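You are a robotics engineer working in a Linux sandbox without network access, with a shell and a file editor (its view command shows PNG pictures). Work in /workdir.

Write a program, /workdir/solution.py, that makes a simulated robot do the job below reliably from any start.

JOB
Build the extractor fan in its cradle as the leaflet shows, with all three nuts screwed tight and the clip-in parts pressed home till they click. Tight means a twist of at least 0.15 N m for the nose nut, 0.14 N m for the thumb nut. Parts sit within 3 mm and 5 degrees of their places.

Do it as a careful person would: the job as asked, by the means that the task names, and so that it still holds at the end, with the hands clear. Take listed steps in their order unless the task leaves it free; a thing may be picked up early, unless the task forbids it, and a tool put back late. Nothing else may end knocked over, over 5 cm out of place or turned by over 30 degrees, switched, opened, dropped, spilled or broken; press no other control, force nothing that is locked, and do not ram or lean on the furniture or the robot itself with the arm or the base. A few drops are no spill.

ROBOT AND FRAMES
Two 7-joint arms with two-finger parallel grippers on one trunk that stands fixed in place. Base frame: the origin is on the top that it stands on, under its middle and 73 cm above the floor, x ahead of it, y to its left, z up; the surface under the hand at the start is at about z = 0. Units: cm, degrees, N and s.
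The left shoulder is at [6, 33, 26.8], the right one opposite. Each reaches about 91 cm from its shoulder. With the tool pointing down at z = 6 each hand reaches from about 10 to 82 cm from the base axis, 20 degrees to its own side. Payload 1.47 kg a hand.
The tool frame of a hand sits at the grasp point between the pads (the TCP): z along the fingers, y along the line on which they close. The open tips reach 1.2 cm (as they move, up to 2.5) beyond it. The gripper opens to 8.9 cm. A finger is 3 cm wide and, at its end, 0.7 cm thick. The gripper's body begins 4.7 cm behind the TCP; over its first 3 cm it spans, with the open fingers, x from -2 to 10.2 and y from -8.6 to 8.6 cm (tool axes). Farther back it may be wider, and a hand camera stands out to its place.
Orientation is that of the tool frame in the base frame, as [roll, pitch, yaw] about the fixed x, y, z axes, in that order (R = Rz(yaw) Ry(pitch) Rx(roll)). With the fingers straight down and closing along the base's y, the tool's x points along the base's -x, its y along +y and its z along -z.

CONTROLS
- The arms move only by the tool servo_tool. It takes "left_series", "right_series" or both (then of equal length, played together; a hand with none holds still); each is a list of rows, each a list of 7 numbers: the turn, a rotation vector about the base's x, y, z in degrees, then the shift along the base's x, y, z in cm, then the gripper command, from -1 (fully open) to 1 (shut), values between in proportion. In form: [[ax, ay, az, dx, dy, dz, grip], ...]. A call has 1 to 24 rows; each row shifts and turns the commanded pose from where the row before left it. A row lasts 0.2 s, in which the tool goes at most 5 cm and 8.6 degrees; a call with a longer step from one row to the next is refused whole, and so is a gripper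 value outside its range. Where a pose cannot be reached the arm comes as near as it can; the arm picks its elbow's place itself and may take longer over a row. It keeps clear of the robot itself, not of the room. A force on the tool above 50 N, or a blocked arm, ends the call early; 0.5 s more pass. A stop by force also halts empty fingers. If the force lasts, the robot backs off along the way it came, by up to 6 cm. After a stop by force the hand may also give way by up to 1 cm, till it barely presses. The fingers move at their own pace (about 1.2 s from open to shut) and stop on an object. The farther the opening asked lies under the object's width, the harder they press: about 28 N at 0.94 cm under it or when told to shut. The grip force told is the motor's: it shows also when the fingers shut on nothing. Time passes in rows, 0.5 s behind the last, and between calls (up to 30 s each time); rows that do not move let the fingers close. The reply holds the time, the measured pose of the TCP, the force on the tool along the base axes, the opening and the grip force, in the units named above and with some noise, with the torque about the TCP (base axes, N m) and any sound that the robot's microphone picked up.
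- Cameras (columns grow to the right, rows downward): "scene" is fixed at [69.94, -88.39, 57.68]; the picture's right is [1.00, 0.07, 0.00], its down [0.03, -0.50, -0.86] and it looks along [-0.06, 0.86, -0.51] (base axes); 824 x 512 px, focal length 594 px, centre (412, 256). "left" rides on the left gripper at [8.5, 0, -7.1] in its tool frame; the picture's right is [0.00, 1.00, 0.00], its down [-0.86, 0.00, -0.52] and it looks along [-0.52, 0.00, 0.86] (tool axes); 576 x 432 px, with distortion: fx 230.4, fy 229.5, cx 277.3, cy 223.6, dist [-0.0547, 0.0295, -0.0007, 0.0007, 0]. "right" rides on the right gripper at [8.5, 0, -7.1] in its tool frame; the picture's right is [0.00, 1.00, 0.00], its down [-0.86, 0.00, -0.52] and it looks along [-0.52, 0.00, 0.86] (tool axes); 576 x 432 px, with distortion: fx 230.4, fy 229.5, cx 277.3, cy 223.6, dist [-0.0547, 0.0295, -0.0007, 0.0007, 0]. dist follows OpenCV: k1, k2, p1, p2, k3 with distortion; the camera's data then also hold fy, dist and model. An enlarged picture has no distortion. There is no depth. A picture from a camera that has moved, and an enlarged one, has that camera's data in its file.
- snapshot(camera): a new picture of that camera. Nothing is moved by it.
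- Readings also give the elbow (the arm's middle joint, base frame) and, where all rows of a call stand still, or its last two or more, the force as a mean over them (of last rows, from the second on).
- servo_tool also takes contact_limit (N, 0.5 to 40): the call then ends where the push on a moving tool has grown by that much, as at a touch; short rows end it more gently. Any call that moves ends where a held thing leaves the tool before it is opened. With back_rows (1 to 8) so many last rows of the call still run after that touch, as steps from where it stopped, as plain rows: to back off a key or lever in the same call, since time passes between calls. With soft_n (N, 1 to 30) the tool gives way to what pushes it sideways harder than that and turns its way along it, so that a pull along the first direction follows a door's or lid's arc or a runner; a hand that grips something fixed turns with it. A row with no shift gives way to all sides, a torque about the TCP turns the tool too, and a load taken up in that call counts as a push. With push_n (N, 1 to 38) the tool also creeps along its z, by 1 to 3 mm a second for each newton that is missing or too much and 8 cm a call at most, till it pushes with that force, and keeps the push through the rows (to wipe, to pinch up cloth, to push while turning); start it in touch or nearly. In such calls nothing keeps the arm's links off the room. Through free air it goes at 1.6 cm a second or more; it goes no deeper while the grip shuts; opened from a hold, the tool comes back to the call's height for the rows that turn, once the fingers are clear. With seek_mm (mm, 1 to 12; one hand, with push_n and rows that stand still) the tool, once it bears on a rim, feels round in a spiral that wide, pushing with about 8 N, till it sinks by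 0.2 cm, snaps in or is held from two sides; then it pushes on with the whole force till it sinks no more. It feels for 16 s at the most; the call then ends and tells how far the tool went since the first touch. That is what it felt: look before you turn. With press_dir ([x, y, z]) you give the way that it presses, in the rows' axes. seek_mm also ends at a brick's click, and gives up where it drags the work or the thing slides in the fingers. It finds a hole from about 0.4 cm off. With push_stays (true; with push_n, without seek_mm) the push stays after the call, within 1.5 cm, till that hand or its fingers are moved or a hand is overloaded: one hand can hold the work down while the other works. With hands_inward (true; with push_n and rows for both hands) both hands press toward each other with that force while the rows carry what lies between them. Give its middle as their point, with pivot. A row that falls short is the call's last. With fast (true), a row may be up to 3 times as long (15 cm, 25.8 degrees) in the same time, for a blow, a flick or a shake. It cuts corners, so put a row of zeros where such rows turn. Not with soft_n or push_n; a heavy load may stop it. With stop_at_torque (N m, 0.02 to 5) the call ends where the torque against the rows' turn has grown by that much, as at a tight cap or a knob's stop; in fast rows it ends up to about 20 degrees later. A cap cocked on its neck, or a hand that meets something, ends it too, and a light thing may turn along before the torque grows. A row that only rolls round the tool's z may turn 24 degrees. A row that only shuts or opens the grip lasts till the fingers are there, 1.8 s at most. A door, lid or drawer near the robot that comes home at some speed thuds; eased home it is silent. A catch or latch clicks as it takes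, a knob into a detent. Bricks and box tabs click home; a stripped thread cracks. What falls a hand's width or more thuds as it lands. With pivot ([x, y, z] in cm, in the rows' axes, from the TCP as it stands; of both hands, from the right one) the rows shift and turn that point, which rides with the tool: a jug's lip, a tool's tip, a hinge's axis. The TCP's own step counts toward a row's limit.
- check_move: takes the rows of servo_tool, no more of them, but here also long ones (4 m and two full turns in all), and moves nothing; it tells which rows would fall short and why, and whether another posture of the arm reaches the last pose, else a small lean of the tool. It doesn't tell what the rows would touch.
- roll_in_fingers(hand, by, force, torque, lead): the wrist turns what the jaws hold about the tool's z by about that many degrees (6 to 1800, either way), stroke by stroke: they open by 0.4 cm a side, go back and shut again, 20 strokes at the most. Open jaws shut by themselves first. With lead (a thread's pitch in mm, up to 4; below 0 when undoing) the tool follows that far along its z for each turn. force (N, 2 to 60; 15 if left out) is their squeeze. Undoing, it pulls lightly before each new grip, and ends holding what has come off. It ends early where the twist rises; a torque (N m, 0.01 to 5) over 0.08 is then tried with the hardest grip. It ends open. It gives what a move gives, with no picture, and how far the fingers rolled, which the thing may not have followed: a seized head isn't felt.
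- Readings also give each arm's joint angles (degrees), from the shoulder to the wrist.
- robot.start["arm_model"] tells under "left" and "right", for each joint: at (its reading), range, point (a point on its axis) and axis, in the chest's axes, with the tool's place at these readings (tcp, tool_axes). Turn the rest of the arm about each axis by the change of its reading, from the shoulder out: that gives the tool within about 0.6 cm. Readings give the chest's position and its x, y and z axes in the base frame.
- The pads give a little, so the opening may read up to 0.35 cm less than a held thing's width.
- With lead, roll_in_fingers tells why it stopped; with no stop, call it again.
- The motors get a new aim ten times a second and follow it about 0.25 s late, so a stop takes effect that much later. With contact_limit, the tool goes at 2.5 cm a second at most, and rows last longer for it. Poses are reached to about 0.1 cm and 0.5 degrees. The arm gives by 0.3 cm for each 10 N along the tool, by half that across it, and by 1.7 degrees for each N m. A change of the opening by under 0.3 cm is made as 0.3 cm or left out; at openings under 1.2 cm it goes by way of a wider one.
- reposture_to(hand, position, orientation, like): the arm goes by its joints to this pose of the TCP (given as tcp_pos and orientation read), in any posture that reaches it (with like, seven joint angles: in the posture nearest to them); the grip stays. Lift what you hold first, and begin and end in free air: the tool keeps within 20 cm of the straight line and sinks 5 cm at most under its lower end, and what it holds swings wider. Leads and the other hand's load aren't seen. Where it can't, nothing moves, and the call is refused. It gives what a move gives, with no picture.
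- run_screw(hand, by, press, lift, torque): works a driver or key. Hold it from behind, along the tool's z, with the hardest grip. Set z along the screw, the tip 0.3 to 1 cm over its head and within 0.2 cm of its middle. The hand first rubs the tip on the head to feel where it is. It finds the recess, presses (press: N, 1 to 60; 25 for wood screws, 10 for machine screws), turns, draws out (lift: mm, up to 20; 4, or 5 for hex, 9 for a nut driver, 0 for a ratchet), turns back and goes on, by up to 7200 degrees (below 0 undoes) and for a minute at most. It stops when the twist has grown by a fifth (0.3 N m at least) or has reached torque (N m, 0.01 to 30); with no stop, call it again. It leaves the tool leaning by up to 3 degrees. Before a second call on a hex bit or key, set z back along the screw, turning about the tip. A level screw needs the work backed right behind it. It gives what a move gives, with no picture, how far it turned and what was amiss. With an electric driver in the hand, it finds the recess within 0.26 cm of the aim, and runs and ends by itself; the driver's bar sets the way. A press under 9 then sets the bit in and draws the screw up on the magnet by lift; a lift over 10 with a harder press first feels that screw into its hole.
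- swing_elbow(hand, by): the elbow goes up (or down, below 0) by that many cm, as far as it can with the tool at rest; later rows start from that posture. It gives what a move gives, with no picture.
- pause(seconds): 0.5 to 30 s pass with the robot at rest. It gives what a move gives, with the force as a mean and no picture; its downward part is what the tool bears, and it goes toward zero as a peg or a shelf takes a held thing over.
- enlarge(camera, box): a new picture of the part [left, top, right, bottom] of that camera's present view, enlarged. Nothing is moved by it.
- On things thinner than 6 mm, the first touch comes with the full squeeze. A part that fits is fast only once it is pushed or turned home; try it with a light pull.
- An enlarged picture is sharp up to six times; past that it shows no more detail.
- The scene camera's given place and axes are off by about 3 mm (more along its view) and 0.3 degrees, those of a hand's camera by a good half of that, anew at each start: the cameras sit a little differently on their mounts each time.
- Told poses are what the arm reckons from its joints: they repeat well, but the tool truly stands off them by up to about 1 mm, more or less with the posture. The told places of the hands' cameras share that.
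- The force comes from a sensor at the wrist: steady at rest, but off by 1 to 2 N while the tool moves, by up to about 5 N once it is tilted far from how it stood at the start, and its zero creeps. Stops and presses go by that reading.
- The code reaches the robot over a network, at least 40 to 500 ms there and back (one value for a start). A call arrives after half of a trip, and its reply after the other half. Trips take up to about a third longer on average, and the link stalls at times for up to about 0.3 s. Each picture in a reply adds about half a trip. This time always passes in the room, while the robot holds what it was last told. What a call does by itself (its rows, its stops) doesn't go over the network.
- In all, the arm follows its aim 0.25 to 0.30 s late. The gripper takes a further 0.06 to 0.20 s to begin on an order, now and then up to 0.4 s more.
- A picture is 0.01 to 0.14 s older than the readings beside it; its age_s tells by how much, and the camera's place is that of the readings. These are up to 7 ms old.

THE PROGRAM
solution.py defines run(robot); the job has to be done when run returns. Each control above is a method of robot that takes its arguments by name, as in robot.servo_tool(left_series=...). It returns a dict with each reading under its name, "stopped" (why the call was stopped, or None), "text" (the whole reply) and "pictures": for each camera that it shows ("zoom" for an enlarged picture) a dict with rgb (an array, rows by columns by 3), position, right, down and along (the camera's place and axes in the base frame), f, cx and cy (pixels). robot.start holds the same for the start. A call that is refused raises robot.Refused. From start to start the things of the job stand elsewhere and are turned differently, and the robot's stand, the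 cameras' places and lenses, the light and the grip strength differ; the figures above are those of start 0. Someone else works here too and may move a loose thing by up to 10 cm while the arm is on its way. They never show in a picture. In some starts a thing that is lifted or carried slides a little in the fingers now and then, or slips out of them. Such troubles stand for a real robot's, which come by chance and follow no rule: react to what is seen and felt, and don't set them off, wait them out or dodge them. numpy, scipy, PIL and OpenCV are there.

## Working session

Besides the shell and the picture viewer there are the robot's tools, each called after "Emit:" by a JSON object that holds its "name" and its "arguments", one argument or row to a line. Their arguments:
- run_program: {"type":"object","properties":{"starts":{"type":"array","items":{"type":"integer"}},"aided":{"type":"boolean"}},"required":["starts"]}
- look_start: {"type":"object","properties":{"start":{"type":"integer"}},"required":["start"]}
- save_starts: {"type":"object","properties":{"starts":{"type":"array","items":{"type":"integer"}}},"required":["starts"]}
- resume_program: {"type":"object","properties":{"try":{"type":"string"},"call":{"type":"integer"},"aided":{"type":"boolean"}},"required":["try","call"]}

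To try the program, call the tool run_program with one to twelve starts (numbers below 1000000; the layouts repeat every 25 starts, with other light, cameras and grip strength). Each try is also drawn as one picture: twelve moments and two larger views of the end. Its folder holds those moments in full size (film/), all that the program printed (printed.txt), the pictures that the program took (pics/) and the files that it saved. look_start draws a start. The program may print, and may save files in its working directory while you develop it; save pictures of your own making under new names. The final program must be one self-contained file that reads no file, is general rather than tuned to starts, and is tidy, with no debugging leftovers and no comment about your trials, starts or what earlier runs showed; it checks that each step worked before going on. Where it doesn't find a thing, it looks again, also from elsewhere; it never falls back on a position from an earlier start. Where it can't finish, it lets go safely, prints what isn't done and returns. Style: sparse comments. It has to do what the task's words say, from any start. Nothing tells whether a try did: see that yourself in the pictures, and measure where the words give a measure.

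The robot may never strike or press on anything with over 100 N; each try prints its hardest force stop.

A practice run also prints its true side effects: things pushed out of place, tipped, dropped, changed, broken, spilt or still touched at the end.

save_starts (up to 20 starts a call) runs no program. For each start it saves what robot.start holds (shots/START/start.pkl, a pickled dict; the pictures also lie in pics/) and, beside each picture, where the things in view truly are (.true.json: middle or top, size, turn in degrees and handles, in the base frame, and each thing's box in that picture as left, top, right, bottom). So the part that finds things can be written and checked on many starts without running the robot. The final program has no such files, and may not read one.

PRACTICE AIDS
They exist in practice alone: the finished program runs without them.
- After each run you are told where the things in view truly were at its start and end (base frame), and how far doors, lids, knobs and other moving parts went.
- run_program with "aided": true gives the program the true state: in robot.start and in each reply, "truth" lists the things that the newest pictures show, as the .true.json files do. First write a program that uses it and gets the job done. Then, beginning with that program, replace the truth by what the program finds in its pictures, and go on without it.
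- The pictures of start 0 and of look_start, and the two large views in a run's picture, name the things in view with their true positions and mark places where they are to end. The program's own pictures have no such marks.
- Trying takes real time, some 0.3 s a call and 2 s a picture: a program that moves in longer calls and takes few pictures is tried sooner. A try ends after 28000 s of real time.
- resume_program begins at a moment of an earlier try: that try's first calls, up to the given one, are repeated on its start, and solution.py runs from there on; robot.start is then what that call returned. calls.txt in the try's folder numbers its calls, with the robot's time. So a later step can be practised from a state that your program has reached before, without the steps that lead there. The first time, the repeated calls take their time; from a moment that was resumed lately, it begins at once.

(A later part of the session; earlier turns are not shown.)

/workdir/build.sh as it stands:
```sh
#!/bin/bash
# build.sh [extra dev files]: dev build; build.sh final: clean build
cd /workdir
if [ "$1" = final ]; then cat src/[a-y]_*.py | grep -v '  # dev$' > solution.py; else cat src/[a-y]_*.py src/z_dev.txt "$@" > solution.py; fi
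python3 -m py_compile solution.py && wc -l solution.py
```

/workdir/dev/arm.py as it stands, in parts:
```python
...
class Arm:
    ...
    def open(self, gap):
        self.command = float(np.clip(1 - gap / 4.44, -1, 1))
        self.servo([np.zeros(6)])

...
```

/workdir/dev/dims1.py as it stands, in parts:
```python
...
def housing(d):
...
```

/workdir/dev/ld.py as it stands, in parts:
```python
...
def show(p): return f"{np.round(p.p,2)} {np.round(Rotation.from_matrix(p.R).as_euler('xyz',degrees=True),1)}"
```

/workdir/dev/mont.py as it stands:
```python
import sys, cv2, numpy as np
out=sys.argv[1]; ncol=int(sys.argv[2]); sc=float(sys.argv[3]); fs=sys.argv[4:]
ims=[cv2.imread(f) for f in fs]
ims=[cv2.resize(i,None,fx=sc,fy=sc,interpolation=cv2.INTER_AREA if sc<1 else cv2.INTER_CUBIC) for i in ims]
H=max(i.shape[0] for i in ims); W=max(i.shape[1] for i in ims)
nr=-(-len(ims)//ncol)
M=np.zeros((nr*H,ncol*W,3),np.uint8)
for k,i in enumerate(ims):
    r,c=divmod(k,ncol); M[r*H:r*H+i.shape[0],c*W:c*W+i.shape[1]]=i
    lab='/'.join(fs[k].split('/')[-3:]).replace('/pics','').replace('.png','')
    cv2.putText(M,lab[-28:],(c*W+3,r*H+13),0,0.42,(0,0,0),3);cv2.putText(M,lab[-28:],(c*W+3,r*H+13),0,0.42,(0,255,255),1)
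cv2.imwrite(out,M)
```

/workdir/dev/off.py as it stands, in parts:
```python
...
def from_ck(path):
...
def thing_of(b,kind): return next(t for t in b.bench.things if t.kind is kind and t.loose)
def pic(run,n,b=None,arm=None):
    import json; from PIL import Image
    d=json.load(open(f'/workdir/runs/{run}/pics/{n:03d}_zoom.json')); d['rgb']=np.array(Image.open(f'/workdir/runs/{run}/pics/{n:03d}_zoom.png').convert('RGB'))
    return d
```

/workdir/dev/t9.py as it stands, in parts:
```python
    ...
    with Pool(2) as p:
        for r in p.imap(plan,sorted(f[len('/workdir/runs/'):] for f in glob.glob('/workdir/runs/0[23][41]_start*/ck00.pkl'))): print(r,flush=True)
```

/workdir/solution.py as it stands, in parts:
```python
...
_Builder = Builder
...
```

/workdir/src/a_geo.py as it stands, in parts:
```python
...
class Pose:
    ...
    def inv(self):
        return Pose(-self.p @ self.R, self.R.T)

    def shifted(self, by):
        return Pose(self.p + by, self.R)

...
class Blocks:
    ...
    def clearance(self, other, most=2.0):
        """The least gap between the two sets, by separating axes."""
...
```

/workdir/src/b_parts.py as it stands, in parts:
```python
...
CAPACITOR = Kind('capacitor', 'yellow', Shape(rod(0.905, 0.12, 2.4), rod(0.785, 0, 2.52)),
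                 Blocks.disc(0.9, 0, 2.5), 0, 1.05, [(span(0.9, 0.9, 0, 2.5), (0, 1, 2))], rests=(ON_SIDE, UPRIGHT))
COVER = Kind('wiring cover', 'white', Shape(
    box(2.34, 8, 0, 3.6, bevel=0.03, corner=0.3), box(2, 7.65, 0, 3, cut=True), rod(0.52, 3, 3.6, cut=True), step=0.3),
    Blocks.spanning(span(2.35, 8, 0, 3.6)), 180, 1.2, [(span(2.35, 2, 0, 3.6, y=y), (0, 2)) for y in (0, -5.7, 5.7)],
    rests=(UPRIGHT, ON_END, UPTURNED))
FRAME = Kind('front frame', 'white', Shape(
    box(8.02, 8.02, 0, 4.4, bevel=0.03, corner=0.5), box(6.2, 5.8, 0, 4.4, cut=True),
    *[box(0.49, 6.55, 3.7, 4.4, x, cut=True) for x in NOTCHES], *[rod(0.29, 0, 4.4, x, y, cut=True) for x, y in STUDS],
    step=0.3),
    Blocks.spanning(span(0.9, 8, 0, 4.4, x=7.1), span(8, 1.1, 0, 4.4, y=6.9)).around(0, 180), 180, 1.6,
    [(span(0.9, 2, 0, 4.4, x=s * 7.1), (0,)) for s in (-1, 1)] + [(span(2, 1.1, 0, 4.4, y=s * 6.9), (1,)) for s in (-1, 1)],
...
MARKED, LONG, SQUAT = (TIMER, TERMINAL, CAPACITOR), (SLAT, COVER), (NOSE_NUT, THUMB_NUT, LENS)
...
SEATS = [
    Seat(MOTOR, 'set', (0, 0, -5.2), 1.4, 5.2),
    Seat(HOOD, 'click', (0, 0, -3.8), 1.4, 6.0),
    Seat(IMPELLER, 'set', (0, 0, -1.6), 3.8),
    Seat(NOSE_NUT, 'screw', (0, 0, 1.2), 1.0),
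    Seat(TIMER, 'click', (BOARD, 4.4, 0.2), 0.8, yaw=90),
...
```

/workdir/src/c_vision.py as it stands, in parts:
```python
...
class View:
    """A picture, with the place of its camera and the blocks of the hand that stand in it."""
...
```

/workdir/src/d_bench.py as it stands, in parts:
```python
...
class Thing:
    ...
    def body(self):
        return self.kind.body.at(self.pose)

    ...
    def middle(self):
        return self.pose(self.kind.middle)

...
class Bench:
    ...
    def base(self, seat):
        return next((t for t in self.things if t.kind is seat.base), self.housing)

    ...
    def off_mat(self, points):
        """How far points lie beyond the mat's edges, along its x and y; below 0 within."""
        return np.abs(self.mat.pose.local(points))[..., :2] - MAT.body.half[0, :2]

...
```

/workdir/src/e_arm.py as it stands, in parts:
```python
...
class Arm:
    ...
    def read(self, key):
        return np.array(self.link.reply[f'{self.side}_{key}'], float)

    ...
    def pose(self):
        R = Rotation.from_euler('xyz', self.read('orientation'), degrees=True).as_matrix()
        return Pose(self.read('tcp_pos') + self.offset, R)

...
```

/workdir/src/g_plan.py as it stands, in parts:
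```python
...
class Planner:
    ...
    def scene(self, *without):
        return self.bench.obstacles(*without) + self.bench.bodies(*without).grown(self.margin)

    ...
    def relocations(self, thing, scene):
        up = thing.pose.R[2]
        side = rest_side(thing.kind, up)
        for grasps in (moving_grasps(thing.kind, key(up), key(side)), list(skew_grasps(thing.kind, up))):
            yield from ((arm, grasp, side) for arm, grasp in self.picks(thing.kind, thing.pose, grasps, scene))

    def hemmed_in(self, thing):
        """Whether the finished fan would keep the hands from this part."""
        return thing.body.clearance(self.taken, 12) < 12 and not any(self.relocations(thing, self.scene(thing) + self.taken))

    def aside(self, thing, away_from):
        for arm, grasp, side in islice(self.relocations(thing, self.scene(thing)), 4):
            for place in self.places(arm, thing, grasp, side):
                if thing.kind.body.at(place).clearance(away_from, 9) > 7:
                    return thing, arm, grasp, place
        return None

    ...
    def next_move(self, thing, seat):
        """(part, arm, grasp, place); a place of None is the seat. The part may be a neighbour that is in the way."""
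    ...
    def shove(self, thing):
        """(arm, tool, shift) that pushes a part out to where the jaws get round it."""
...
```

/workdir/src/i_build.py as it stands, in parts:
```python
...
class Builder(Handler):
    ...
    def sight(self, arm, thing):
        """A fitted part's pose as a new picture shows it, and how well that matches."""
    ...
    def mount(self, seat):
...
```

```bash
cd /workdir && cat src/a_geo.py; nproc; free -g
```

```text
"""Builds the extractor fan with two arms, from pictures of the hand cameras and by touch. Units: cm, degrees, N."""
from functools import lru_cache
from itertools import chain, islice, product

import cv2
import numpy as np
from scipy.linalg import block_diag
from scipy.spatial.transform import Rotation

X, Y, Z = EYE = np.eye(3)
DOWN = np.diag([-1.0, 1.0, -1.0])
CORNERS = np.array(list(product((-1, 1), repeat=3)), float)


# ---------------------------------------------------------------- geometry

def turn(axis, degrees):
    return Rotation.from_rotvec(np.radians(degrees) * np.asarray(axis, float)).as_matrix()


def turn_between(a, b):
    """Rotation vector, in radians, that takes orientation a to b."""
    return Rotation.from_matrix(b @ a.T).as_rotvec()


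def length(v):
    return np.linalg.norm(v, axis=-1)


def unit(v):
    return v / np.maximum(length(v), 1e-9)[..., None]


def angle(a, b):
    return float(np.degrees(np.arccos(np.clip(unit(a) @ unit(b), -1, 1))))


def wrap(a, period=360.0):
    return (a + period / 2) % period - period / 2


class Pose:
    def __init__(self, p=(0, 0, 0), R=EYE):
        self.p, self.R = np.array(p, float), np.array(R, float)

    def __call__(self, points):
        return np.asarray(points, float) @ self.R.T + self.p

    def __mul__(self, other):
        return Pose(self(other.p), self.R @ other.R)

    def local(self, points):
        return (np.asarray(points, float) - self.p) @ self.R

    def inv(self):
        return Pose(-self.p @ self.R, self.R.T)

    def shifted(self, by):
        return Pose(self.p + by, self.R)

    def nudged(self, step):
        return Pose(self.p + step[:3], Rotation.from_rotvec(step[3:]).as_matrix() @ self.R)

    def step_to(self, other):
        return np.r_[other.p - self.p, turn_between(self.R, other.R)]

    @property
    def yaw(self):
        return float(np.degrees(np.arctan2(self.R[1, 0] - self.R[0, 1], self.R[0, 0] + self.R[1, 1])))

    @property
    def tilt(self):
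        return angle(self.R[:, 2], Z)


class Blocks:
    """Oriented boxes that stand in for a body when clearance or line of sight is checked."""

    def __init__(self, mid=(), half=(), axes=None):
        self.mid, self.half = np.reshape(mid, (-1, 3)), np.reshape(half, (-1, 3))
        self.axes = np.tile(EYE, (len(self.mid), 1, 1)) if axes is None else np.reshape(axes, (-1, 3, 3))

    @staticmethod
    def spanning(*spans):
        """Each span is (x0, x1, y0, y1, z0, z1)."""
        ends = np.reshape(spans, (-1, 3, 2)).astype(float)
        return Blocks(ends.mean(2), np.ptp(ends, axis=2) / 2)

    @staticmethod
    def disc(r, z0, z1):
        return Blocks.spanning((-r, r, -0.41 * r, 0.41 * r, z0, z1)).around(0, 45, 90, 135)

    def around(self, *yaws):
        return sum((self.at(Pose(R=turn(Z, yaw))) for yaw in yaws), Blocks())

    def __add__(self, other):
        return Blocks(np.r_[self.mid, other.mid], np.r_[self.half, other.half], np.r_[self.axes, other.axes])

    def __getitem__(self, index):
        return Blocks(self.mid[index], self.half[index], self.axes[index])

    def at(self, pose):
        return Blocks(pose(self.mid), self.half, self.axes @ pose.R.T)

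    def grown(self, by):
        return Blocks(self.mid, self.half + by, self.axes)

    @property
    def corners(self):
        return (self.mid[:, None] + (CORNERS * self.half[:, None]) @ self.axes).reshape(-1, 3)

    def distance(self, points):
        """From each point to each box."""
        local = np.einsum('bij,...bj->...bi', self.axes, points[..., None, :] - self.mid)
        return length(np.maximum(np.abs(local) - self.half, 0))

    def clearance(self, other, most=2.0):
        """The least gap between the two sets, by separating axes."""
        i, j = np.nonzero(other.distance(self.mid) - length(self.half)[:, None] < most)
        if not len(i):
            return most
        a, b = self[i], other[j]
        crossed = np.cross(a.axes[:, :, None], b.axes[:, None]).reshape(-1, 9, 3) + 1e-7
        ways = unit(np.concatenate([a.axes, b.axes, crossed], 1))
        spread = sum(np.abs(ways @ s.axes.transpose(0, 2, 1)) @ s.half[..., None] for s in (a, b))
        return min(most, (np.abs(ways @ (a.mid - b.mid)[..., None]) - spread).max(1).min())

    def hide(self, eye, points):
        hidden = np.zeros(points.shape[:-1], bool)
        for mid, half, axes in zip(self.mid, self.half, self.axes):
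            start, way = axes @ (eye - mid), (points - eye) @ axes.T + 1e-9
            a, b = (-half - start) / way, (half - start) / way
            hidden |= np.maximum(np.minimum(a, b).max(-1), 0) < np.minimum(np.maximum(a, b).min(-1), 1)
        return hidden


def box(hx, hy, z0, z1, x=0.0, y=0.0, cut=False, bevel=0.0, corner=0.0, edges=True):
    return dict(round=False, half=np.array([hx, hy, (z1 - z0) / 2]), mid=np.array([x, y, (z0 + z1) / 2]),
                cut=cut, bevel=bevel, corner=max(corner, bevel), edges=edges)


def rod(r, z0, z1, x=0.0, y=0.0, **more):
    return dict(box(r, r, z0, z1, x, y, **more), round=True)


class Shape:
    """Boxes and upright cylinders, added or cut in turn, with sample points along the resulting edges."""
    RAY = 0.06 * np.arange(1, 19) ** 1.7

    def __init__(self, *solids, wires=(), step=0.15):
        self.solids = solids
        edges = [self._edges(s, step) for s in solids if s['edges']]
        edges += [((w[1:] + w[:-1]) / 2, unit(w[1:] - w[:-1]), 0 * w[1:], 0 * w[1:, 0], np.zeros(len(w) - 1, bool))
                  for w in wires]
        self.point, self.along, self.out, self.radius, self.smooth = (np.concatenate(a) for a in zip(*edges))

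    def inside(self, points):
        result = np.zeros(points.shape[:-1], bool)
        for s in self.solids:
            d = np.abs(points - s['mid'])
            hit = d[..., 2] < s['half'][2]
            if s['round']:
                hit &= d[..., 0] ** 2 + d[..., 1] ** 2 < s['half'][0] ** 2
            else:
                hit &= (d[..., 0] < s['half'][0]) & (d[..., 1] < s['half'][1])
            result = result & ~hit if s['cut'] else result | hit
        return result

    def _edges(self, s, step):
        half, rows, sides = s['half'], [], []

        def spread(h, spare):
            h = max(h - spare, 0.01)
            n = max(2, int(round(2 * h / step)))
            return (np.arange(n) + 0.5) * 2 * h / n - h
        if s['round']:
            n = max(12, int(2 * np.pi * half[0] / step))
            for a in np.arange(n) * 2 * np.pi / n:
                e = np.array([np.cos(a), np.sin(a), 0])
                rows += [(e * half[0] + k * half[2] * Z, np.cross(Z, e), e, Z) for k in (-1, 1)]
            if not s['cut'] and half[2] > step:
                sides = [z for z in spread(half[2], s['bevel']) if not self.inside(s['mid'] + [half[0] + 0.03, 0, z])]
        else:
            for i, j, k in product(range(3), (-1, 1), (-1, 1)):
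                t, a, b = np.roll(EYE, -i, 0)
                rows += [(t * u + (a * j + b * k) * half, t, a, b)
                         for u in spread(half[i], s['corner' if i < 2 else 'bevel'])]
        p, t, a, b = (np.array(v) for v in zip(*rows))
        p = p + s['mid']
        quads = np.stack([a + b, a - b, b - a, -a - b], 1)
        filled = self.inside(p[:, None] + 0.02 * quads)
        keep = filled.sum(1) == 1
        out, t = -unit((quads * filled[..., None]).sum(1))[keep], t[keep]
        r = np.where(t[:, 2] > 0.5, s['corner'], s['bevel'])
        p = p[keep] - out * r[:, None] * 2 ** 0.5
        if sides:
            c = np.repeat(s['mid'] + np.outer(sides, Z), 2, 0)
            p, t, r = np.r_[p, c], np.r_[t, np.tile(Z, (len(c), 1))], np.r_[r, np.full(len(c), half[0])]
            out = np.r_[out, np.tile([X, -X], (len(sides), 1))]
        return p, t, out, r, np.arange(len(p)) >= keep.sum()

    def underside(self, pose):
        """The lowest point across each edge."""
        return pose(self.point) - np.outer(self.radius * length(self.along @ pose.R[:2].T), Z)

    def seen_from(self, eye):
        """The edge points in view, their normals across the line of sight, and the edges' directions."""
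        normal = unit(np.cross(self.along, self.point - eye))
        lean = (normal * self.out).sum(1)
        normal *= np.where(lean < 0, -1, 1)[:, None]
        outline = self.smooth | (np.abs(lean) > 0.707)
        point = self.point + self.radius[:, None] * np.where(outline[:, None], normal, self.out)
        lift = np.where(self.smooth[:, None], normal, self.out) * (0.02 + 0.42 * self.radius * ~self.smooth)[:, None]
        sight = unit(eye - point)
        hidden = self.inside((point + lift)[:, None] + sight[:, None] * self.RAY[:, None]).any(1)
        vague = (np.abs((sight * self.along).sum(1)) > 0.95) | (~outline & (self.radius > 0.16))
        shown = ~hidden & ~vague
        return point[shown], normal[shown], self.along[shown]
2
               total        used        free      shared  buff/cache   available
Mem:               3           0           3           0           0           3
Swap:              0           0           0
[ctx4] batches run in parallel (~2.3 s real per sim s). dev/lg.py PREFIX [starts] = digest of logs. cfg key only=[seat indexes]. Hand-over dropped: flat slat is stood on end, then regrasped.
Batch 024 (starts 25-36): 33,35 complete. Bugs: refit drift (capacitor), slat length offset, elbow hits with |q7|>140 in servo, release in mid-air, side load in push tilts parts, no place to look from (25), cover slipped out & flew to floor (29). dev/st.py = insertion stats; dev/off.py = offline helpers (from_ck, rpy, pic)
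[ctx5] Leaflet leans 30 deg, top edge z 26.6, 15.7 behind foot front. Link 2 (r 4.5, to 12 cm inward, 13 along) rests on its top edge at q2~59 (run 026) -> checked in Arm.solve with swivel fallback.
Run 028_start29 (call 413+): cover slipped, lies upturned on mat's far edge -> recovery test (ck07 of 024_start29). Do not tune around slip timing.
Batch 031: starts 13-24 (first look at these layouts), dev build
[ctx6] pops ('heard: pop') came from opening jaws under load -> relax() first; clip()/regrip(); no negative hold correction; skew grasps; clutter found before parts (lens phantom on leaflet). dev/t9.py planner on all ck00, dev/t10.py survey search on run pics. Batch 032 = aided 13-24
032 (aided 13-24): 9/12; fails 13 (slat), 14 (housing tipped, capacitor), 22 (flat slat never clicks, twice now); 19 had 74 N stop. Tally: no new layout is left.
```

```bash
cd /workdir && ./build.sh && (time python3 dev/t9.py) 2>&1 | tail -40
```

```text
1947 solution.py
start25: timer r5 r55 l0 | capac r15 r35 r0 | termi l0 r35 l0 | thumb l0 r0 | slat l0 l0 | slat l35 r35 l0
start26: motor r5 l0 | impel r0 l0 | nose  l0 l0 | timer r0 r55 l0 | capac l0 r35 l0 | termi r0 r35 l0 | thumb l0 r0 | pilot r10 r0 | slat l0* | slat l35 l35 l0
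start27: motor l0 l0 | timer r5 r55 r0 | termi r10 r35 r0 | thumb l0 r0 | pilot STUCK (5s) | slat l6 l35 l35 l0
start28: timer r25 r55 r0 | capac r10 r35 r0 | termi r0 r35 r0 | thumb l5 r0 | slat l7 l0
start29: timer r0 r55 r0 | capac r55* r0
start30: motor l0 l0 | nose  l10 l0 | timer r[wiring cover]0 r0 r55 r0 (5s) | capac r0 r35 r0 | thumb l0 r0 | slat l7 l35 l35 l0
start31: motor r5 l0 | timer r0 r55 r0 | capac r0 r35 r0 | termi r10 r35 r0 | thumb l0 r0 | slat l7 l0
start32: impel r8 l0 | timer r0 r55 r0 | thumb l0 r0
start33: impel r13 l0 | timer r0 l55 l0 | capac r0 r35 r0 | termi r0 r35 r0 | thumb l0 r0 | pilot r15 r0
start34: motor l14 l0 | timer r15SKEW r55 r0 | capac r0 r35 r0 | thumb l0 r0 | slat l6 l0
start35: impel r11 l0 | timer r10 r55 l0 | capac r0 r35 r0 | termi r0 r35 l0
start36: motor l0 l0 | nose  l5 l0 | timer r16 r55 r0 | capac r10 r35 r0 | termi r5 r35 r0 | thumb l0 r0 | slat l35 l35 l0
start13: impel r13 l0 | nose  l0 l0 | timer r0 r55 r0 | capac r[front frame]0 r15SKEW r35 l0 | termi r0 r35 r0 | thumb l0 r0 | slat l35 l35 l0 | slat l35 r35 l0
start14: nose  r0 l0 | timer r0 r55 r0 | capac r[front frame]0 STUCK (5s) | thumb l0 r0
start15: timer r17 r55 r0 | capac r0SKEW l35 l0 | termi r0 r35 r0 | thumb l0 r0
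start16: nose  l0 l0 | timer r0 r55 r0 | capac r5 r35 r0 | thumb l0 r0
start17: termi r0 r35 r0 | thumb l0 r0 | pilot STUCK (4s)
start18: motor l0 l35 l0 | nose  r8 l0 | timer r0 r55 r0 | thumb l0 r0 | slat l35 r35 l0
start19: impel r16 l0 | timer r13 r55 r0 | capac r15 r35 r0 | termi r0 r35 r0 | thumb l0 r0 | slat l0* | slat l35 l35 l0
start20: nose  l5 l0 | timer r5 r55* r0 | capac r0 r35 r0 | termi r5* l35 l0 | thumb l0 r0 | pilot r0 r10 r0 r0 | slat l0 l0 | slat l35 r35 l0
start21: nose  l0 l0 | timer r0 r55 r0 | capac r0 r35 r0 | thumb l0 r0 | pilot r0* | slat l10 l0 | slat l35 r35 r0
start22: motor l0 l0 | nose  r22 l0 | timer r[pilot lens]0 r0 r55 r0 (5s) | capac r0 r35 l0 | termi r15*SKEW r0 | thumb l0 r0 | slat l0* | slat l35 l35 l0
start23: timer r10 r55 r0 | capac l0 l35 l0 | termi l5 r35 l0 | thumb l0 r0 | pilot r10 r0
start24: nose  l10 l0 | timer r0 r55 r0 | capac l15 l35 l0 | termi r0 r35 r0 | thumb l0 r0 | slat STUCK (25s)

real	1m10.313s
user	1m57.267s
sys	0m1.449s
```

```bash
cd /workdir && grep -n "" runs/041_start22/log.txt | sed -n '/step 5/,$p' | head -70; ls runs/041_start22 | head -80; ls runs/041_start22/pics | wc -l
```

```text
138:== step 5 capacitor call 382 t=614
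139:  confirm capacitor 0.91 1 [ 53.8  -19.09   2.14] [90.  -0.1 92.7] [0.02 0.02 0.01]
140:  top 2
141:t=624 capacitor right slack 0.6 lean 0 -> [49.33  9.86  2.1 ] [  90.    -0.1 -117.3]
142:  confirm capacitor 0.89 1 [ 53.78 -19.08   2.1 ] [90.  -0.1 93. ] [-0.02  0.   -0.04]
143:  top 1
144:  took capacitor right 2.48 2.5
145:  hold 0.85 [0.07 0.07 0.  ] [ 0.  0. -0.] | slid 0.87 [-0.    0.08  0.08] [-0.1  0.1 -0.1]
146:  down [-0.08  0.01 -0.  ]
147:  confirm capacitor 0.9 1 [49.26  9.86  2.1 ] [  90.     0.1 -117.1] [ 0.01 -0.02 -0.  ]
148:  top 1
149:t=660 capacitor right slack 0.6 lean 35 -> [53.22  9.45  1.2 ] [ 0.   0.  62.8]
150:  confirm capacitor 0.9 1 [49.25  9.88  2.09] [  90.     0.1 -117.1] [-0.01  0.02 -0.01]
151:  top 1
152:  took capacitor right 1.76 1.8
153:  hold 0.84 [ 0.11 -0.04  0.  ] [0.1 0.1 0.1] | slid 0.83 [ 0.18 -0.04 -0.07] [0.3 0.3 0. ]
154:  down [-0.01 -0.03  0.06]
155:  confirm capacitor 0.91 1 [53.26  9.37  1.2 ] [-0.  0. 63.] [ 0.06 -0.05 -0.  ]
156:  top 1
157:t=686 capacitor left slack 0.6 lean 0 -> None
158:  confirm capacitor 0.93 1 [53.2   9.42  1.19] [ 0.  0. 63.] [-0.06  0.05 -0.  ]
159:  top 1
160:  took capacitor left 1.76 1.8
161:  hold 0.67 [0.27 0.09 0.  ] [ 0.  -0.1  0. ] | slid 0.89 [0.   0.13 0.34] [-0.1  0.4  0. ]
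162:  base 0.92 [-0.07 -0.03  0.01] [-0.01  0.02  0.11]
163:  lowered 0.66 of 0.8 [-0.01 -0.14] [-0.2  0.   0.6] [ 0.09 -0.14  0.01]
164:   pushed 12 [44.67 -7.63 11.84] [-1.7  1.7  8.3] [ 0.08 -0.08 -0.01]
165:   pushed 12 [44.67 -7.62 11.84] [-1.5  1.3 10.8] [ 0.07 -0.05 -0.01]
166:   pushed 26 [44.66 -7.6  11.81] [-1.   1.9 17.1] [ 0.03 -0.06  0.  ]
167:   pushed 26 [44.68 -7.54 11.77] [-1.1  1.9 21.7] [-0.02 -0.06  0.  ]
168:   pushed 26 [44.44 -7.1  10.75] [-0.6  4.9 12.2] [ 0.2  -0.16  0.05]
169:   pushed 26 [44.45 -7.12 10.74] [-8.1 13.3 24.1] [0.31 0.06 0.  ]
170:   pushed 26 [44.47 -7.13 10.74] [-9.4 16.3 26.6] [ 0.38  0.1  -0.02]
171:  relaxed [44.45 -7.09 10.77] [ 0.6 -0.9  0.8]
172:  verify 0.45 [ 0.06  0.03 -0.01] [ 0.5 -1.   0. ] TRUE [44.4, -7.2, 8.8] yaw 16.0 tilt 31
173:  pressing [ 0.09 -0.06  0.52]
174:   pushed 46 [44.7  -7.62 12.71] [-0.6  1.8  7.7] [ 0.16 -0.11  0.02]
175:   pushed 46 [44.65 -7.61 12.7 ] [-0.3  0.9 12.5] [ 0.18 -0.1  -0.01]
176:   pushed 46 [44.68 -7.61 12.7 ] [-1.4  2.5 19.5] [ 0.26 -0.04  0.06]
177:   pushed 46 [44.68 -7.61 12.69] [-1.4  3.4 25.9] [ 0.3  -0.06  0.06]
178:   pushed 46 [44.63 -7.58 12.67] [-1.8  3.3 32.3] [ 0.33 -0.06  0.02]
179:   pushed 46 [44.61 -7.58 12.66] [-2.8  4.3 38.2] [ 0.37 -0.04  0.02]
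180:   pushed 46 [44.59 -7.57 12.65] [-3.4  4.7 45.2] [0.41 0.   0.04]
181:  relaxed [44.4  -7.5  12.79] [ 0.3 -0.1  0. ]
182:  verify 0.46 [0.07 0.04 0.03] [ 1.8 -2.  -0. ] TRUE [44.4, -7.2, 8.8] yaw 16.0 tilt 31
183:  pressing [ 0.09 -0.05  0.5 ]
184:   pushed 46 [44.78 -7.6  12.7 ] [-0.5  0.7  7.4] [ 0.15 -0.09  0.02]
185:   pushed 46 [44.65 -7.61 12.68] [-0.2  1.5 12.7] [ 0.24 -0.11 -0.02]
186:   pushed 46 [44.68 -7.6  12.67] [-1.6  2.1 19.7] [ 0.31 -0.05  0.06]
187:   pushed 46 [44.65 -7.6  12.66] [-1.7  3.4 26.1] [ 0.33 -0.06  0.02]
188:   pushed 46 [44.61 -7.59 12.65] [-1.7  3.  32.7] [ 0.36 -0.08  0.01]
189:   pushed 46 [44.61 -7.59 12.65] [-2.8  4.2 38.6] [ 0.39 -0.04  0.03]
190:   pushed 46 [44.61 -7.58 12.65] [-4.7  3.9 45.6] [0.43 0.   0.06]
191:  relaxed [44.57 -7.44 12.75] [-0.2  0.1 -0.3]
192:   pushed 12 [44.73 -7.54 11.17] [-3.7  3.9  9. ] [0.22 0.01 0.02]
193:   pushed 12 [44.71 -7.54 11.17] [-1.2  0.6  8.4] [ 0.22 -0.07  0.03]
194:   pushed 12 [44.7  -7.53 11.17] [-0.8  1.7 12.4] [ 0.24 -0.06  0.01]
195:   pushed 26 [44.69 -7.53 11.17] [-0.9  1.3 17.4] [ 0.28 -0.06  0.04]
196:   pushed 26 [44.68 -7.52 11.16] [-1.   1.  24.1] [ 0.33 -0.06  0.08]
197:   pushed 26 [44.68 -7.51 11.16] [ 0.1 -0.4 24.9] [ 0.3  -0.08  0.08]
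198:  relaxed [44.71 -7.52 11.22] [ 0.   0.1 -0.2]
199:  verify 0.46 [0.08 0.05 0.01] [ 1.7 -2.   0. ] TRUE [44.4, -7.2, 8.8] yaw 16.0 tilt 31
200:  pressing [-0.   -0.07  0.52]
201:   pushed 46 [44.65 -7.67 12.71] [-0.9  0.8  7.7] [ 0.23 -0.06  0.03]
202:   pushed 46 [44.59 -7.66 12.7 ] [-0.4  0.7 12.6] [ 0.24 -0.07 -0.01]
203:   pushed 46 [44.56 -7.65 12.69] [-0.2  0.8 18.7] [ 0.26 -0.08  0.  ]
204:   pushed 46 [44.59 -7.65 12.68] [-1.8  2.4 25.8] [ 0.34 -0.04  0.03]
205:   pushed 46 [44.57 -7.64 12.68] [-2.3  2.5 32.3] [ 0.35 -0.02  0.04]
206:   pushed 46 [44.54 -7.65 12.66] [-2.   1.9 37.4] [ 0.35 -0.04  0.01]
207:   pushed 46 [44.52 -7.64 12.65] [-1.8  3.  44.3] [ 0.4  -0.06 -0.01]
calls.txt
ck00.pkl
ck01.pkl
ck02.pkl
ck03.pkl
ck04.pkl
ck05.pkl
film
film.png
k001_hold_motor.jpg
k002_hold_motor.jpg
k003_base_housing.jpg
k004_verify_motor.jpg
k005_hold_hood.jpg
k006_base_housing.jpg
k007_verify_hood.jpg
k008_hold_impeller.jpg
k009_base_housing.jpg
k010_verify_impeller.jpg
k011_hold_nut.jpg
k012_hold_nut.jpg
k013_base_housing.jpg
k014_verify_nut.jpg
k015_hold_lens.jpg
k016_hold_module.jpg
k017_hold_module.jpg
k018_hold_module.jpg
k019_base_housing.jpg
k020_hold_module.jpg
k021_base_housing.jpg
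k022_verify_module.jpg
k023_hold_capacitor.jpg
k024_hold_capacitor.jpg
k025_hold_capacitor.jpg
k026_base_housing.jpg
k027_verify_capacitor.jpg
k028_verify_capacitor.jpg
k029_verify_capacitor.jpg
k030_verify_capacitor.jpg
k031_verify_capacitor.jpg
log.txt
pics
printed.txt
solution.py
304
```

```bash
cd /workdir && cat > dev/t13.py <<'EOF'
exec(open('/workdir/dev/off.py').read())
import glob
def upto(path,kind):
    b=from_ck(path); P=b.planner; B=b.bench
    for seat in SEATS:
        ths=[t for t in B.things if t.kind is seat.kind and t.loose and t.pose]
        th=min(ths,key=lambda t:(t.pose.tilt//10,t.middle[0]*(-1 if seat.pose.p[0]>6 else 1)))
        if seat.kind is COVER:
            for t in B.things:
                if t.loose and t.pose and t.kind not in (COVER,FRAME) and P.hemmed_in(t):
                    m=P.aside(t,P.taken); print('early',t.kind.name)
                    if m: t.pose=m[3]
        for k in range(6):
            m=P.next_move(th,seat)
            if m is None: return b,th,seat
            t,arm,g,place=m
            if place is None: break
            t.pose=place
        th.pose=B.base(seat).pose*seat.pose; th.loose=False
for p in ['024_start27/ck00.pkl','031_start17/ck00.pkl','031_start14/ck00.pkl','031_start24/ck00.pkl']:
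    b,th,seat=upto(p,None)
    print(p,th.kind.name,show(th.pose),th.pose.tilt,'offmat',b.bench.off_mat(th.middle), 'housing',b.bench.housing.pose.p)
    for t in b.bench.things:
        if t is not th and t.pose and t.body.clearance(th.body,6)<6: print('   near',t.kind.name,round(t.body.clearance(th.body,6),2),show(t.pose))
    print('  reloc',len(list(b.planner.relocations(th,b.planner.scene(th)))), 'shove', b.planner.shove(th))
EOF
python3 dev/t13.py; grep -n "found pilot" runs/0{24,32}_start{27,17}/log.txt 2>/dev/null
```

```text
024_start27/ck00.pkl pilot lens [24.64 -5.93 -0.01] [ 0.  -0.  -1.2] 0.0038492596705348705 offmat [ 12.86 -41.  ] housing [55.3  -7.48  7.09]
  reloc 0 shove None
031_start17/ck00.pkl pilot lens [22.93 -6.54 -0.01] [-0.  -0.  -0.1] 0.0022779400883622004 offmat [ 14.55 -41.51] housing [55.28 -7.47  7.09]
  reloc 0 shove None
031_start14/ck00.pkl capacitor [ 35.05 -32.28   0.66] [52.1 -0.6 79.9] 52.14976557382407 offmat [  1.4  -17.54] housing [55.24 -7.52  7.1 ]
  reloc 2 shove (<__main__.Arm object at 0x7f62af3705f0>, <__main__.Pose object at 0x7f6295fbebd0>, array([2.25, 3.89, 0.  ]))
031_start24/ck00.pkl slat [48.94 27.51  1.16] [-0.  -0.   0.1] 0.01096394906608598 offmat [-11.33  -7.52] housing [55.39 -7.48  7.09]
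   near slat -0.91 [48.94 27.48  1.22] [   0.   -0. -180.]
  reloc 0 shove None
runs/024_start27/log.txt:17:found pilot lens 0.72 [24.64 -5.93 -0.01] [ 0.  -0.  -1.2]
runs/032_start17/log.txt:17:found pilot lens  0.72 [ 67.37 -39.97   1.21] [ 0.   0.  -0.4]
```

```bash
cd /workdir && sed -i "s#0\[23\]\[41\]_start\*#03[2]_start*#" dev/t9.py && python3 dev/t9.py 2>&1 | tail -14; python3 dev/t9.py -f 2>&1 | grep -c STUCK; grep -n "enlarge" runs/041_start22/calls.txt | awk -F'[: ]+' '{print $2}' | tr '\n' ' ' | cut -c1-1500; head -3 runs/041_start22/calls.txt | cut -c1-200; ls runs/041_start22/pics | head -5
```

```text
start13: impel r14 l0 | nose  l0 l0 | timer r0 r55 r0 | capac r[front frame]0 r15SKEW r35 l0 | termi r0 r35 r0 | thumb l0 r0 | slat l9 l35 l35 l0 | slat l35 r35 l0
start14: nose  r0 l0 | timer r0 r55 r0 | capac r[front frame]0 r30* r0 | thumb l0 r0
start15: timer r17 r55 r0 | capac r0* l35 l0 | termi r0 r35 r0 | thumb l0 r0
start16: nose  l0 l0 | timer r0 r55 r0 | capac r5 r35 r0 | thumb l0 r0
start17: termi r0 r35 r0 | thumb l0 r0
start18: motor l0 l35 l0 | nose  r0 l0 | timer r0 r55 r0 | thumb l0 r0 | slat l35 r35 l0
start19: impel r16 l0 | timer r14 l55 l0 | capac r15 r55 r0 | termi r0 r35 r0 | thumb l0 r0 | slat l0* | slat l35 l35 l0
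start20: nose  l5 l0 | timer r0 r55 l0 | capac r0 r35 r0 | termi r5* l35 l0 | thumb l0 r0 | pilot r0 r10 r0 r0 | slat l0 l0 | slat l35 r35 l0
start21: nose  l0 l0 | timer r0 r55 r0 | capac r0 r35 r0 | thumb l0 r0 | pilot r0* | slat l10 l0 | slat l35 r35 r0
start22: motor l0 l0 | nose  r22 l0 | timer r5 r55 r0 (5s) | capac r0 r35 l0 | termi r15SKEW r0 | thumb l0 r0 | slat l0* | slat l35 l35 l0
start23: timer r10 r55 r0 | capac l0 l35 l0 | termi l5 r35 l0 | thumb l0 r0 | pilot r10 r0
start24: nose  l11 l0 | timer r0 r55 r0 | capac l15 l35 l0 | termi r0 r35 r0 | thumb l0 r0 | slat l10 l0 | slat l35 l35 l0
1
3 5 7 9 12 14 16 18 20 22 24 26 28 30 32 34 37 39 41 43 45 47 52 61 66 72 80 81 93 99 107 108 125 131 140 141 154 157 162 165 174 179 185 193 194 281 284 286 289 295 300 303 312 317 323 333 338 341 350 351 364 382 384 388 395 404 409 414 421 426 431 440 441 460 473 501 515 543 546 548 550 552 554 556 558 560 562 564 566 568 571 573 575 577 580 582 584 586 588 590 592 594 596 600 604 606 608 610 612 614 616 618 620 622 624 626 628 630 632 634 636 638 640 642 645 647 649 651 654 656 658 660 662 664 666 668 670 672 674 676 679 681 683 685 693 695 697 699 701 
1 4.7 s reposture_to
2 7.4 s reposture_to
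3 7.5 s enlarge
000_left.json
000_left.png
000_right.json
000_right.png
000_scene.json
```

```bash
cd /workdir && python3 dev/mont.py /tmp/m.png 3 0.7 runs/041_start22/k02[5-9]*.jpg runs/041_start22/k030*.jpg
```

```text
(no output)
```

View /tmp/m.png

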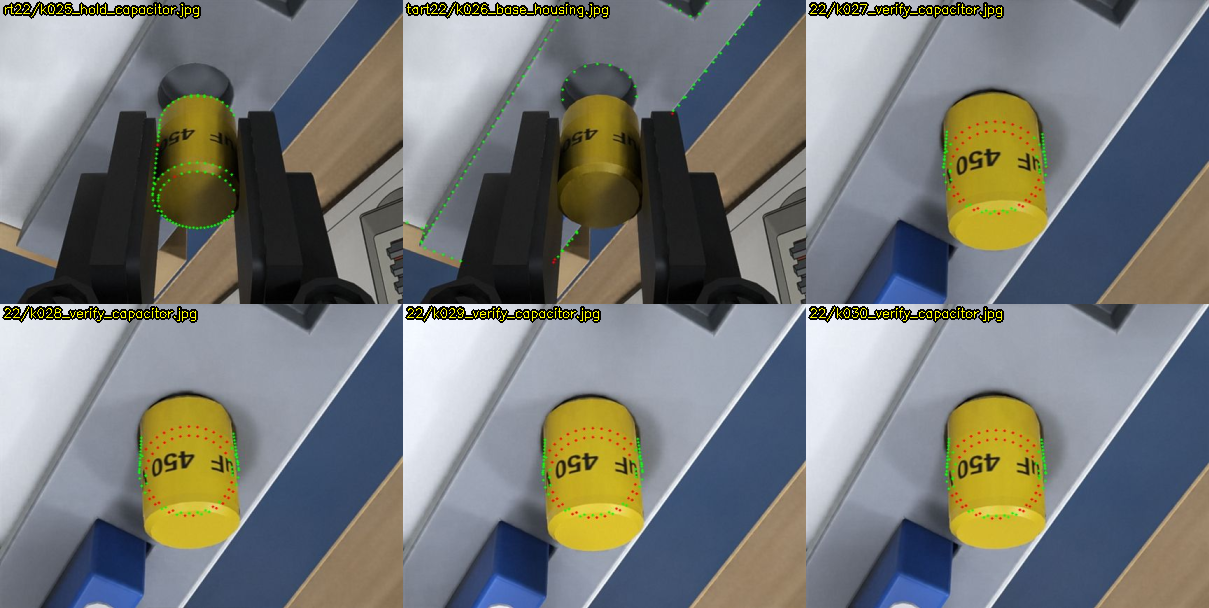

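```bash
cd /workdir && cat > /tmp/l.py <<'EOF'
exec(open('/workdir/dev/off.py').read())
calls=[l.split() for l in open('/workdir/runs/041_start22/calls.txt')]
en=[int(c[0]) for c in calls if c[-1]=='enlarge']
print(sorted(os.listdir('/workdir/runs/041_start22/pics'))[6:12])
b=from_ck('041_start22/ck05.pkl'); th=thing_of(b,CAPACITOR); th.pose=b.bench.housing.pose*SEATS[5].pose
note=print
for c in (460,473,501):
    n=en.index(c)+1
    arm=b.arms[0]; v=View(pic('041_start22',n)); v.cam=(v.cam*arm.skew).shifted(arm.offset)
    class A:
        pose=v.cam*arm.mount.inv()
        def look(s,*a): return v
    t=time.time(); p,m=b.sight(A(),th); print(c,n,show(p),p.tilt,m,p(CAPACITOR.middle),time.time()-t)
EOF
python3 /tmp/l.py; python3 dev/t9.py -f 2>&1 | grep STUCK
```

```text
['004_zoom.json', '004_zoom.png', '006_zoom.json', '006_zoom.png', '009_zoom.json', '009_zoom.png']
start14: nose  r0 l0 | timer r0 r55 r0 | capac r[front frame]0 STUCK (6s) | thumb l0 r0Traceback (most recent call last):
  File "/tmp/l.py", line 9, in <module>
    arm=b.arms[0]; v=View(pic('041_start22',n)); v.cam=(v.cam*arm.skew).shifted(arm.offset)
                          ~~~^^^^^^^^^^^^^^^^^
  File "<string>", line 22, in pic
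FileNotFoundError: [Errno 2] No such file or directory: '/workdir/runs/041_start22/pics/074_zoom.json'
```

```bash
cd /workdir && cat > /tmp/l.py <<'EOF'
exec(open('/workdir/dev/off.py').read())
calls=[l.split() for l in open('/workdir/runs/041_start22/calls.txt')]
en=[int(c[0]) for c in calls if c[-1]=='enlarge']
pn=sorted(int(f[:3]) for f in os.listdir('/workdir/runs/041_start22/pics') if f.endswith('zoom.png'))
b=from_ck('041_start22/ck05.pkl'); th=thing_of(b,CAPACITOR); th.pose=b.bench.housing.pose*SEATS[5].pose
note=print
for c in (460,473,501):
    n=pn[en.index(c)]
    arm=b.arms[0]; v=View(pic('041_start22',n)); v.cam=(v.cam*arm.skew).shifted(arm.offset)
    class A:
        pose=v.cam*arm.mount.inv()
        def look(s,*a): return v
    t=time.time(); p,m=b.sight(A(),th); print(c,n,show(p),p.tilt,m,p(CAPACITOR.middle),time.time()-t)
EOF
python3 /tmp/l.py; grep -n "capacitor" runs/032_start14/log.txt runs/041_start14/log.txt | head -30
```

```text
  leaning 0.47 0.87 [44.81 -7.66  7.68] [-25.7 -18.1   5.2]
  verify 0.87 [ 0.13 -0.08  0.38] [ 3.8 30.9 -0.9] 
460 507 [44.81 -7.66  7.68] [-25.7 -18.1   5.2] 31.129519229215333 0.8682050248714661 [44.41 -7.15  8.75] 0.22834253311157227
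  leaning 0.47 0.74 [44.73 -7.64  7.71] [-17.7 -13.9   2.6]
  verify 0.74 [ 0.06 -0.06  0.41] [ 3.6 22.1 -0.2] 
473 521 [44.73 -7.64  7.71] [-17.7 -13.9   2.6] 22.370658755584643 0.739938523607991 [44.43 -7.27  8.87] 0.22085142135620117
  leaning 0.46 0.86 [44.81 -7.73  7.68] [-25.8 -18.1   5.2]
  verify 0.86 [ 0.14 -0.15  0.38] [ 3.8 30.9 -1.1] 
501 550 [44.81 -7.73  7.68] [-25.8 -18.1   5.2] 31.16598285694747 0.8591417216924457 [44.42 -7.22  8.75] 0.2169194221496582
runs/032_start14/log.txt:15:found capacitor  0.85 [ 35.05 -32.31   0.71] [52.  -0.6 80.2]
runs/032_start14/log.txt:149:== step 5 capacitor call 383 t=646
runs/032_start14/log.txt:150:  confirm capacitor 0.85 1 [ 34.96 -32.27   0.66] [53.6 -0.7 79.9] [-0.09  0.03 -0.06]
runs/032_start14/log.txt:152:t=655 capacitor right slack 0.6 lean 0 -> [51.  14.7  2.1] [90.  -0.  79.7]
runs/032_start14/log.txt:153:  confirm capacitor 0.34 1 [ 36.98 -32.44   2.11] [ 128.3    0.7 -100.2] [ 0.04  0.21 -0.03]
runs/032_start14/log.txt:154:TROUBLE the capacitor is not where it was
runs/032_start14/log.txt:156:found capacitor  0.81 [ 35.02 -32.13   0.72] [56.3  0.1 90.7]
runs/032_start14/log.txt:157:  confirm capacitor 0.79 1 [ 34.94 -32.13   0.71] [56.7  0.1 90.5] [-0.08  0.01 -0.01]
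runs/032_start14/log.txt:159:t=678 capacitor right slack 0.6 lean 0 -> [51.99  8.46  2.1 ] [90.  -0.  90.5]
runs/032_start14/log.txt:160:  confirm capacitor 0.87 1 [ 37.03 -32.1    1.86] [123.8  -0.1 -89.3] [-0.    0.   -0.23]
runs/032_start14/log.txt:162:  took capacitor right 1.79 1.8
runs/041_start14/log.txt:15:found capacitor  0.85 [ 35.01 -32.31   0.76] [53.  -0.6 80.4]
runs/041_start14/log.txt:126:== step 5 capacitor call 354 t=616
runs/041_start14/log.txt:127:  confirm capacitor 0.82 1 [ 34.97 -32.25   0.69] [53.5 -0.7 79.6] [-0.04  0.06 -0.07]
runs/041_start14/log.txt:129:t=626 capacitor right slack 0.6 lean 0 -> [51.03 13.71  2.1 ] [90.  -0.  79.4]
runs/041_start14/log.txt:130:  confirm capacitor 0.86 1 [ 36.84 -32.63   1.88] [ 126.2    0.7 -100.4] [-0.1 -0.  -0.3]
runs/041_start14/log.txt:132:  took capacitor right 1.77 1.8
runs/041_start14/log.txt:135:  confirm capacitor 0.92 1 [51.16 13.77  2.09] [90.   0.  79.2] [ 0.12 -0.02 -0.01]
runs/041_start14/log.txt:137:t=660 capacitor left slack 0.6 lean 35 -> [58.25  6.48  1.19] [  0.    0.  -40.8]
runs/041_start14/log.txt:138:  confirm capacitor 0.92 1 [51.01 13.75  2.09] [90.   0.  79.4] [-0.14 -0.02  0.  ]
runs/041_start14/log.txt:140:  took capacitor left 1.79 1.8
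runs/041_start14/log.txt:143:  confirm capacitor 0.93 1 [58.34  6.47  1.19] [ -0.    0.  -40.8] [ 0.03  0.01 -0.01]
runs/041_start14/log.txt:145:t=695 capacitor left slack 0.6 lean 0 -> None
runs/041_start14/log.txt:146:  confirm capacitor 0.92 1 [58.23  6.43  1.19] [  0.    0.  -40.8] [-0.1  -0.04  0.  ]
runs/041_start14/log.txt:148:  took capacitor left 1.79 1.8
```

```bash
cd /workdir && cat > dev/x3.txt <<'EOF'
_push = _Builder.push
def _weak(self, arm, most):
    return _push(self, arm, min(most, 7) if arm.held and arm.held.kind in MARKED and most > 11 else most)
_Builder.push = _weak
EOF
echo '{"only":[4,5,6]}' > dev/cfg.json && ./build.sh dev/x3.txt
```

```text
1951 solution.py
```

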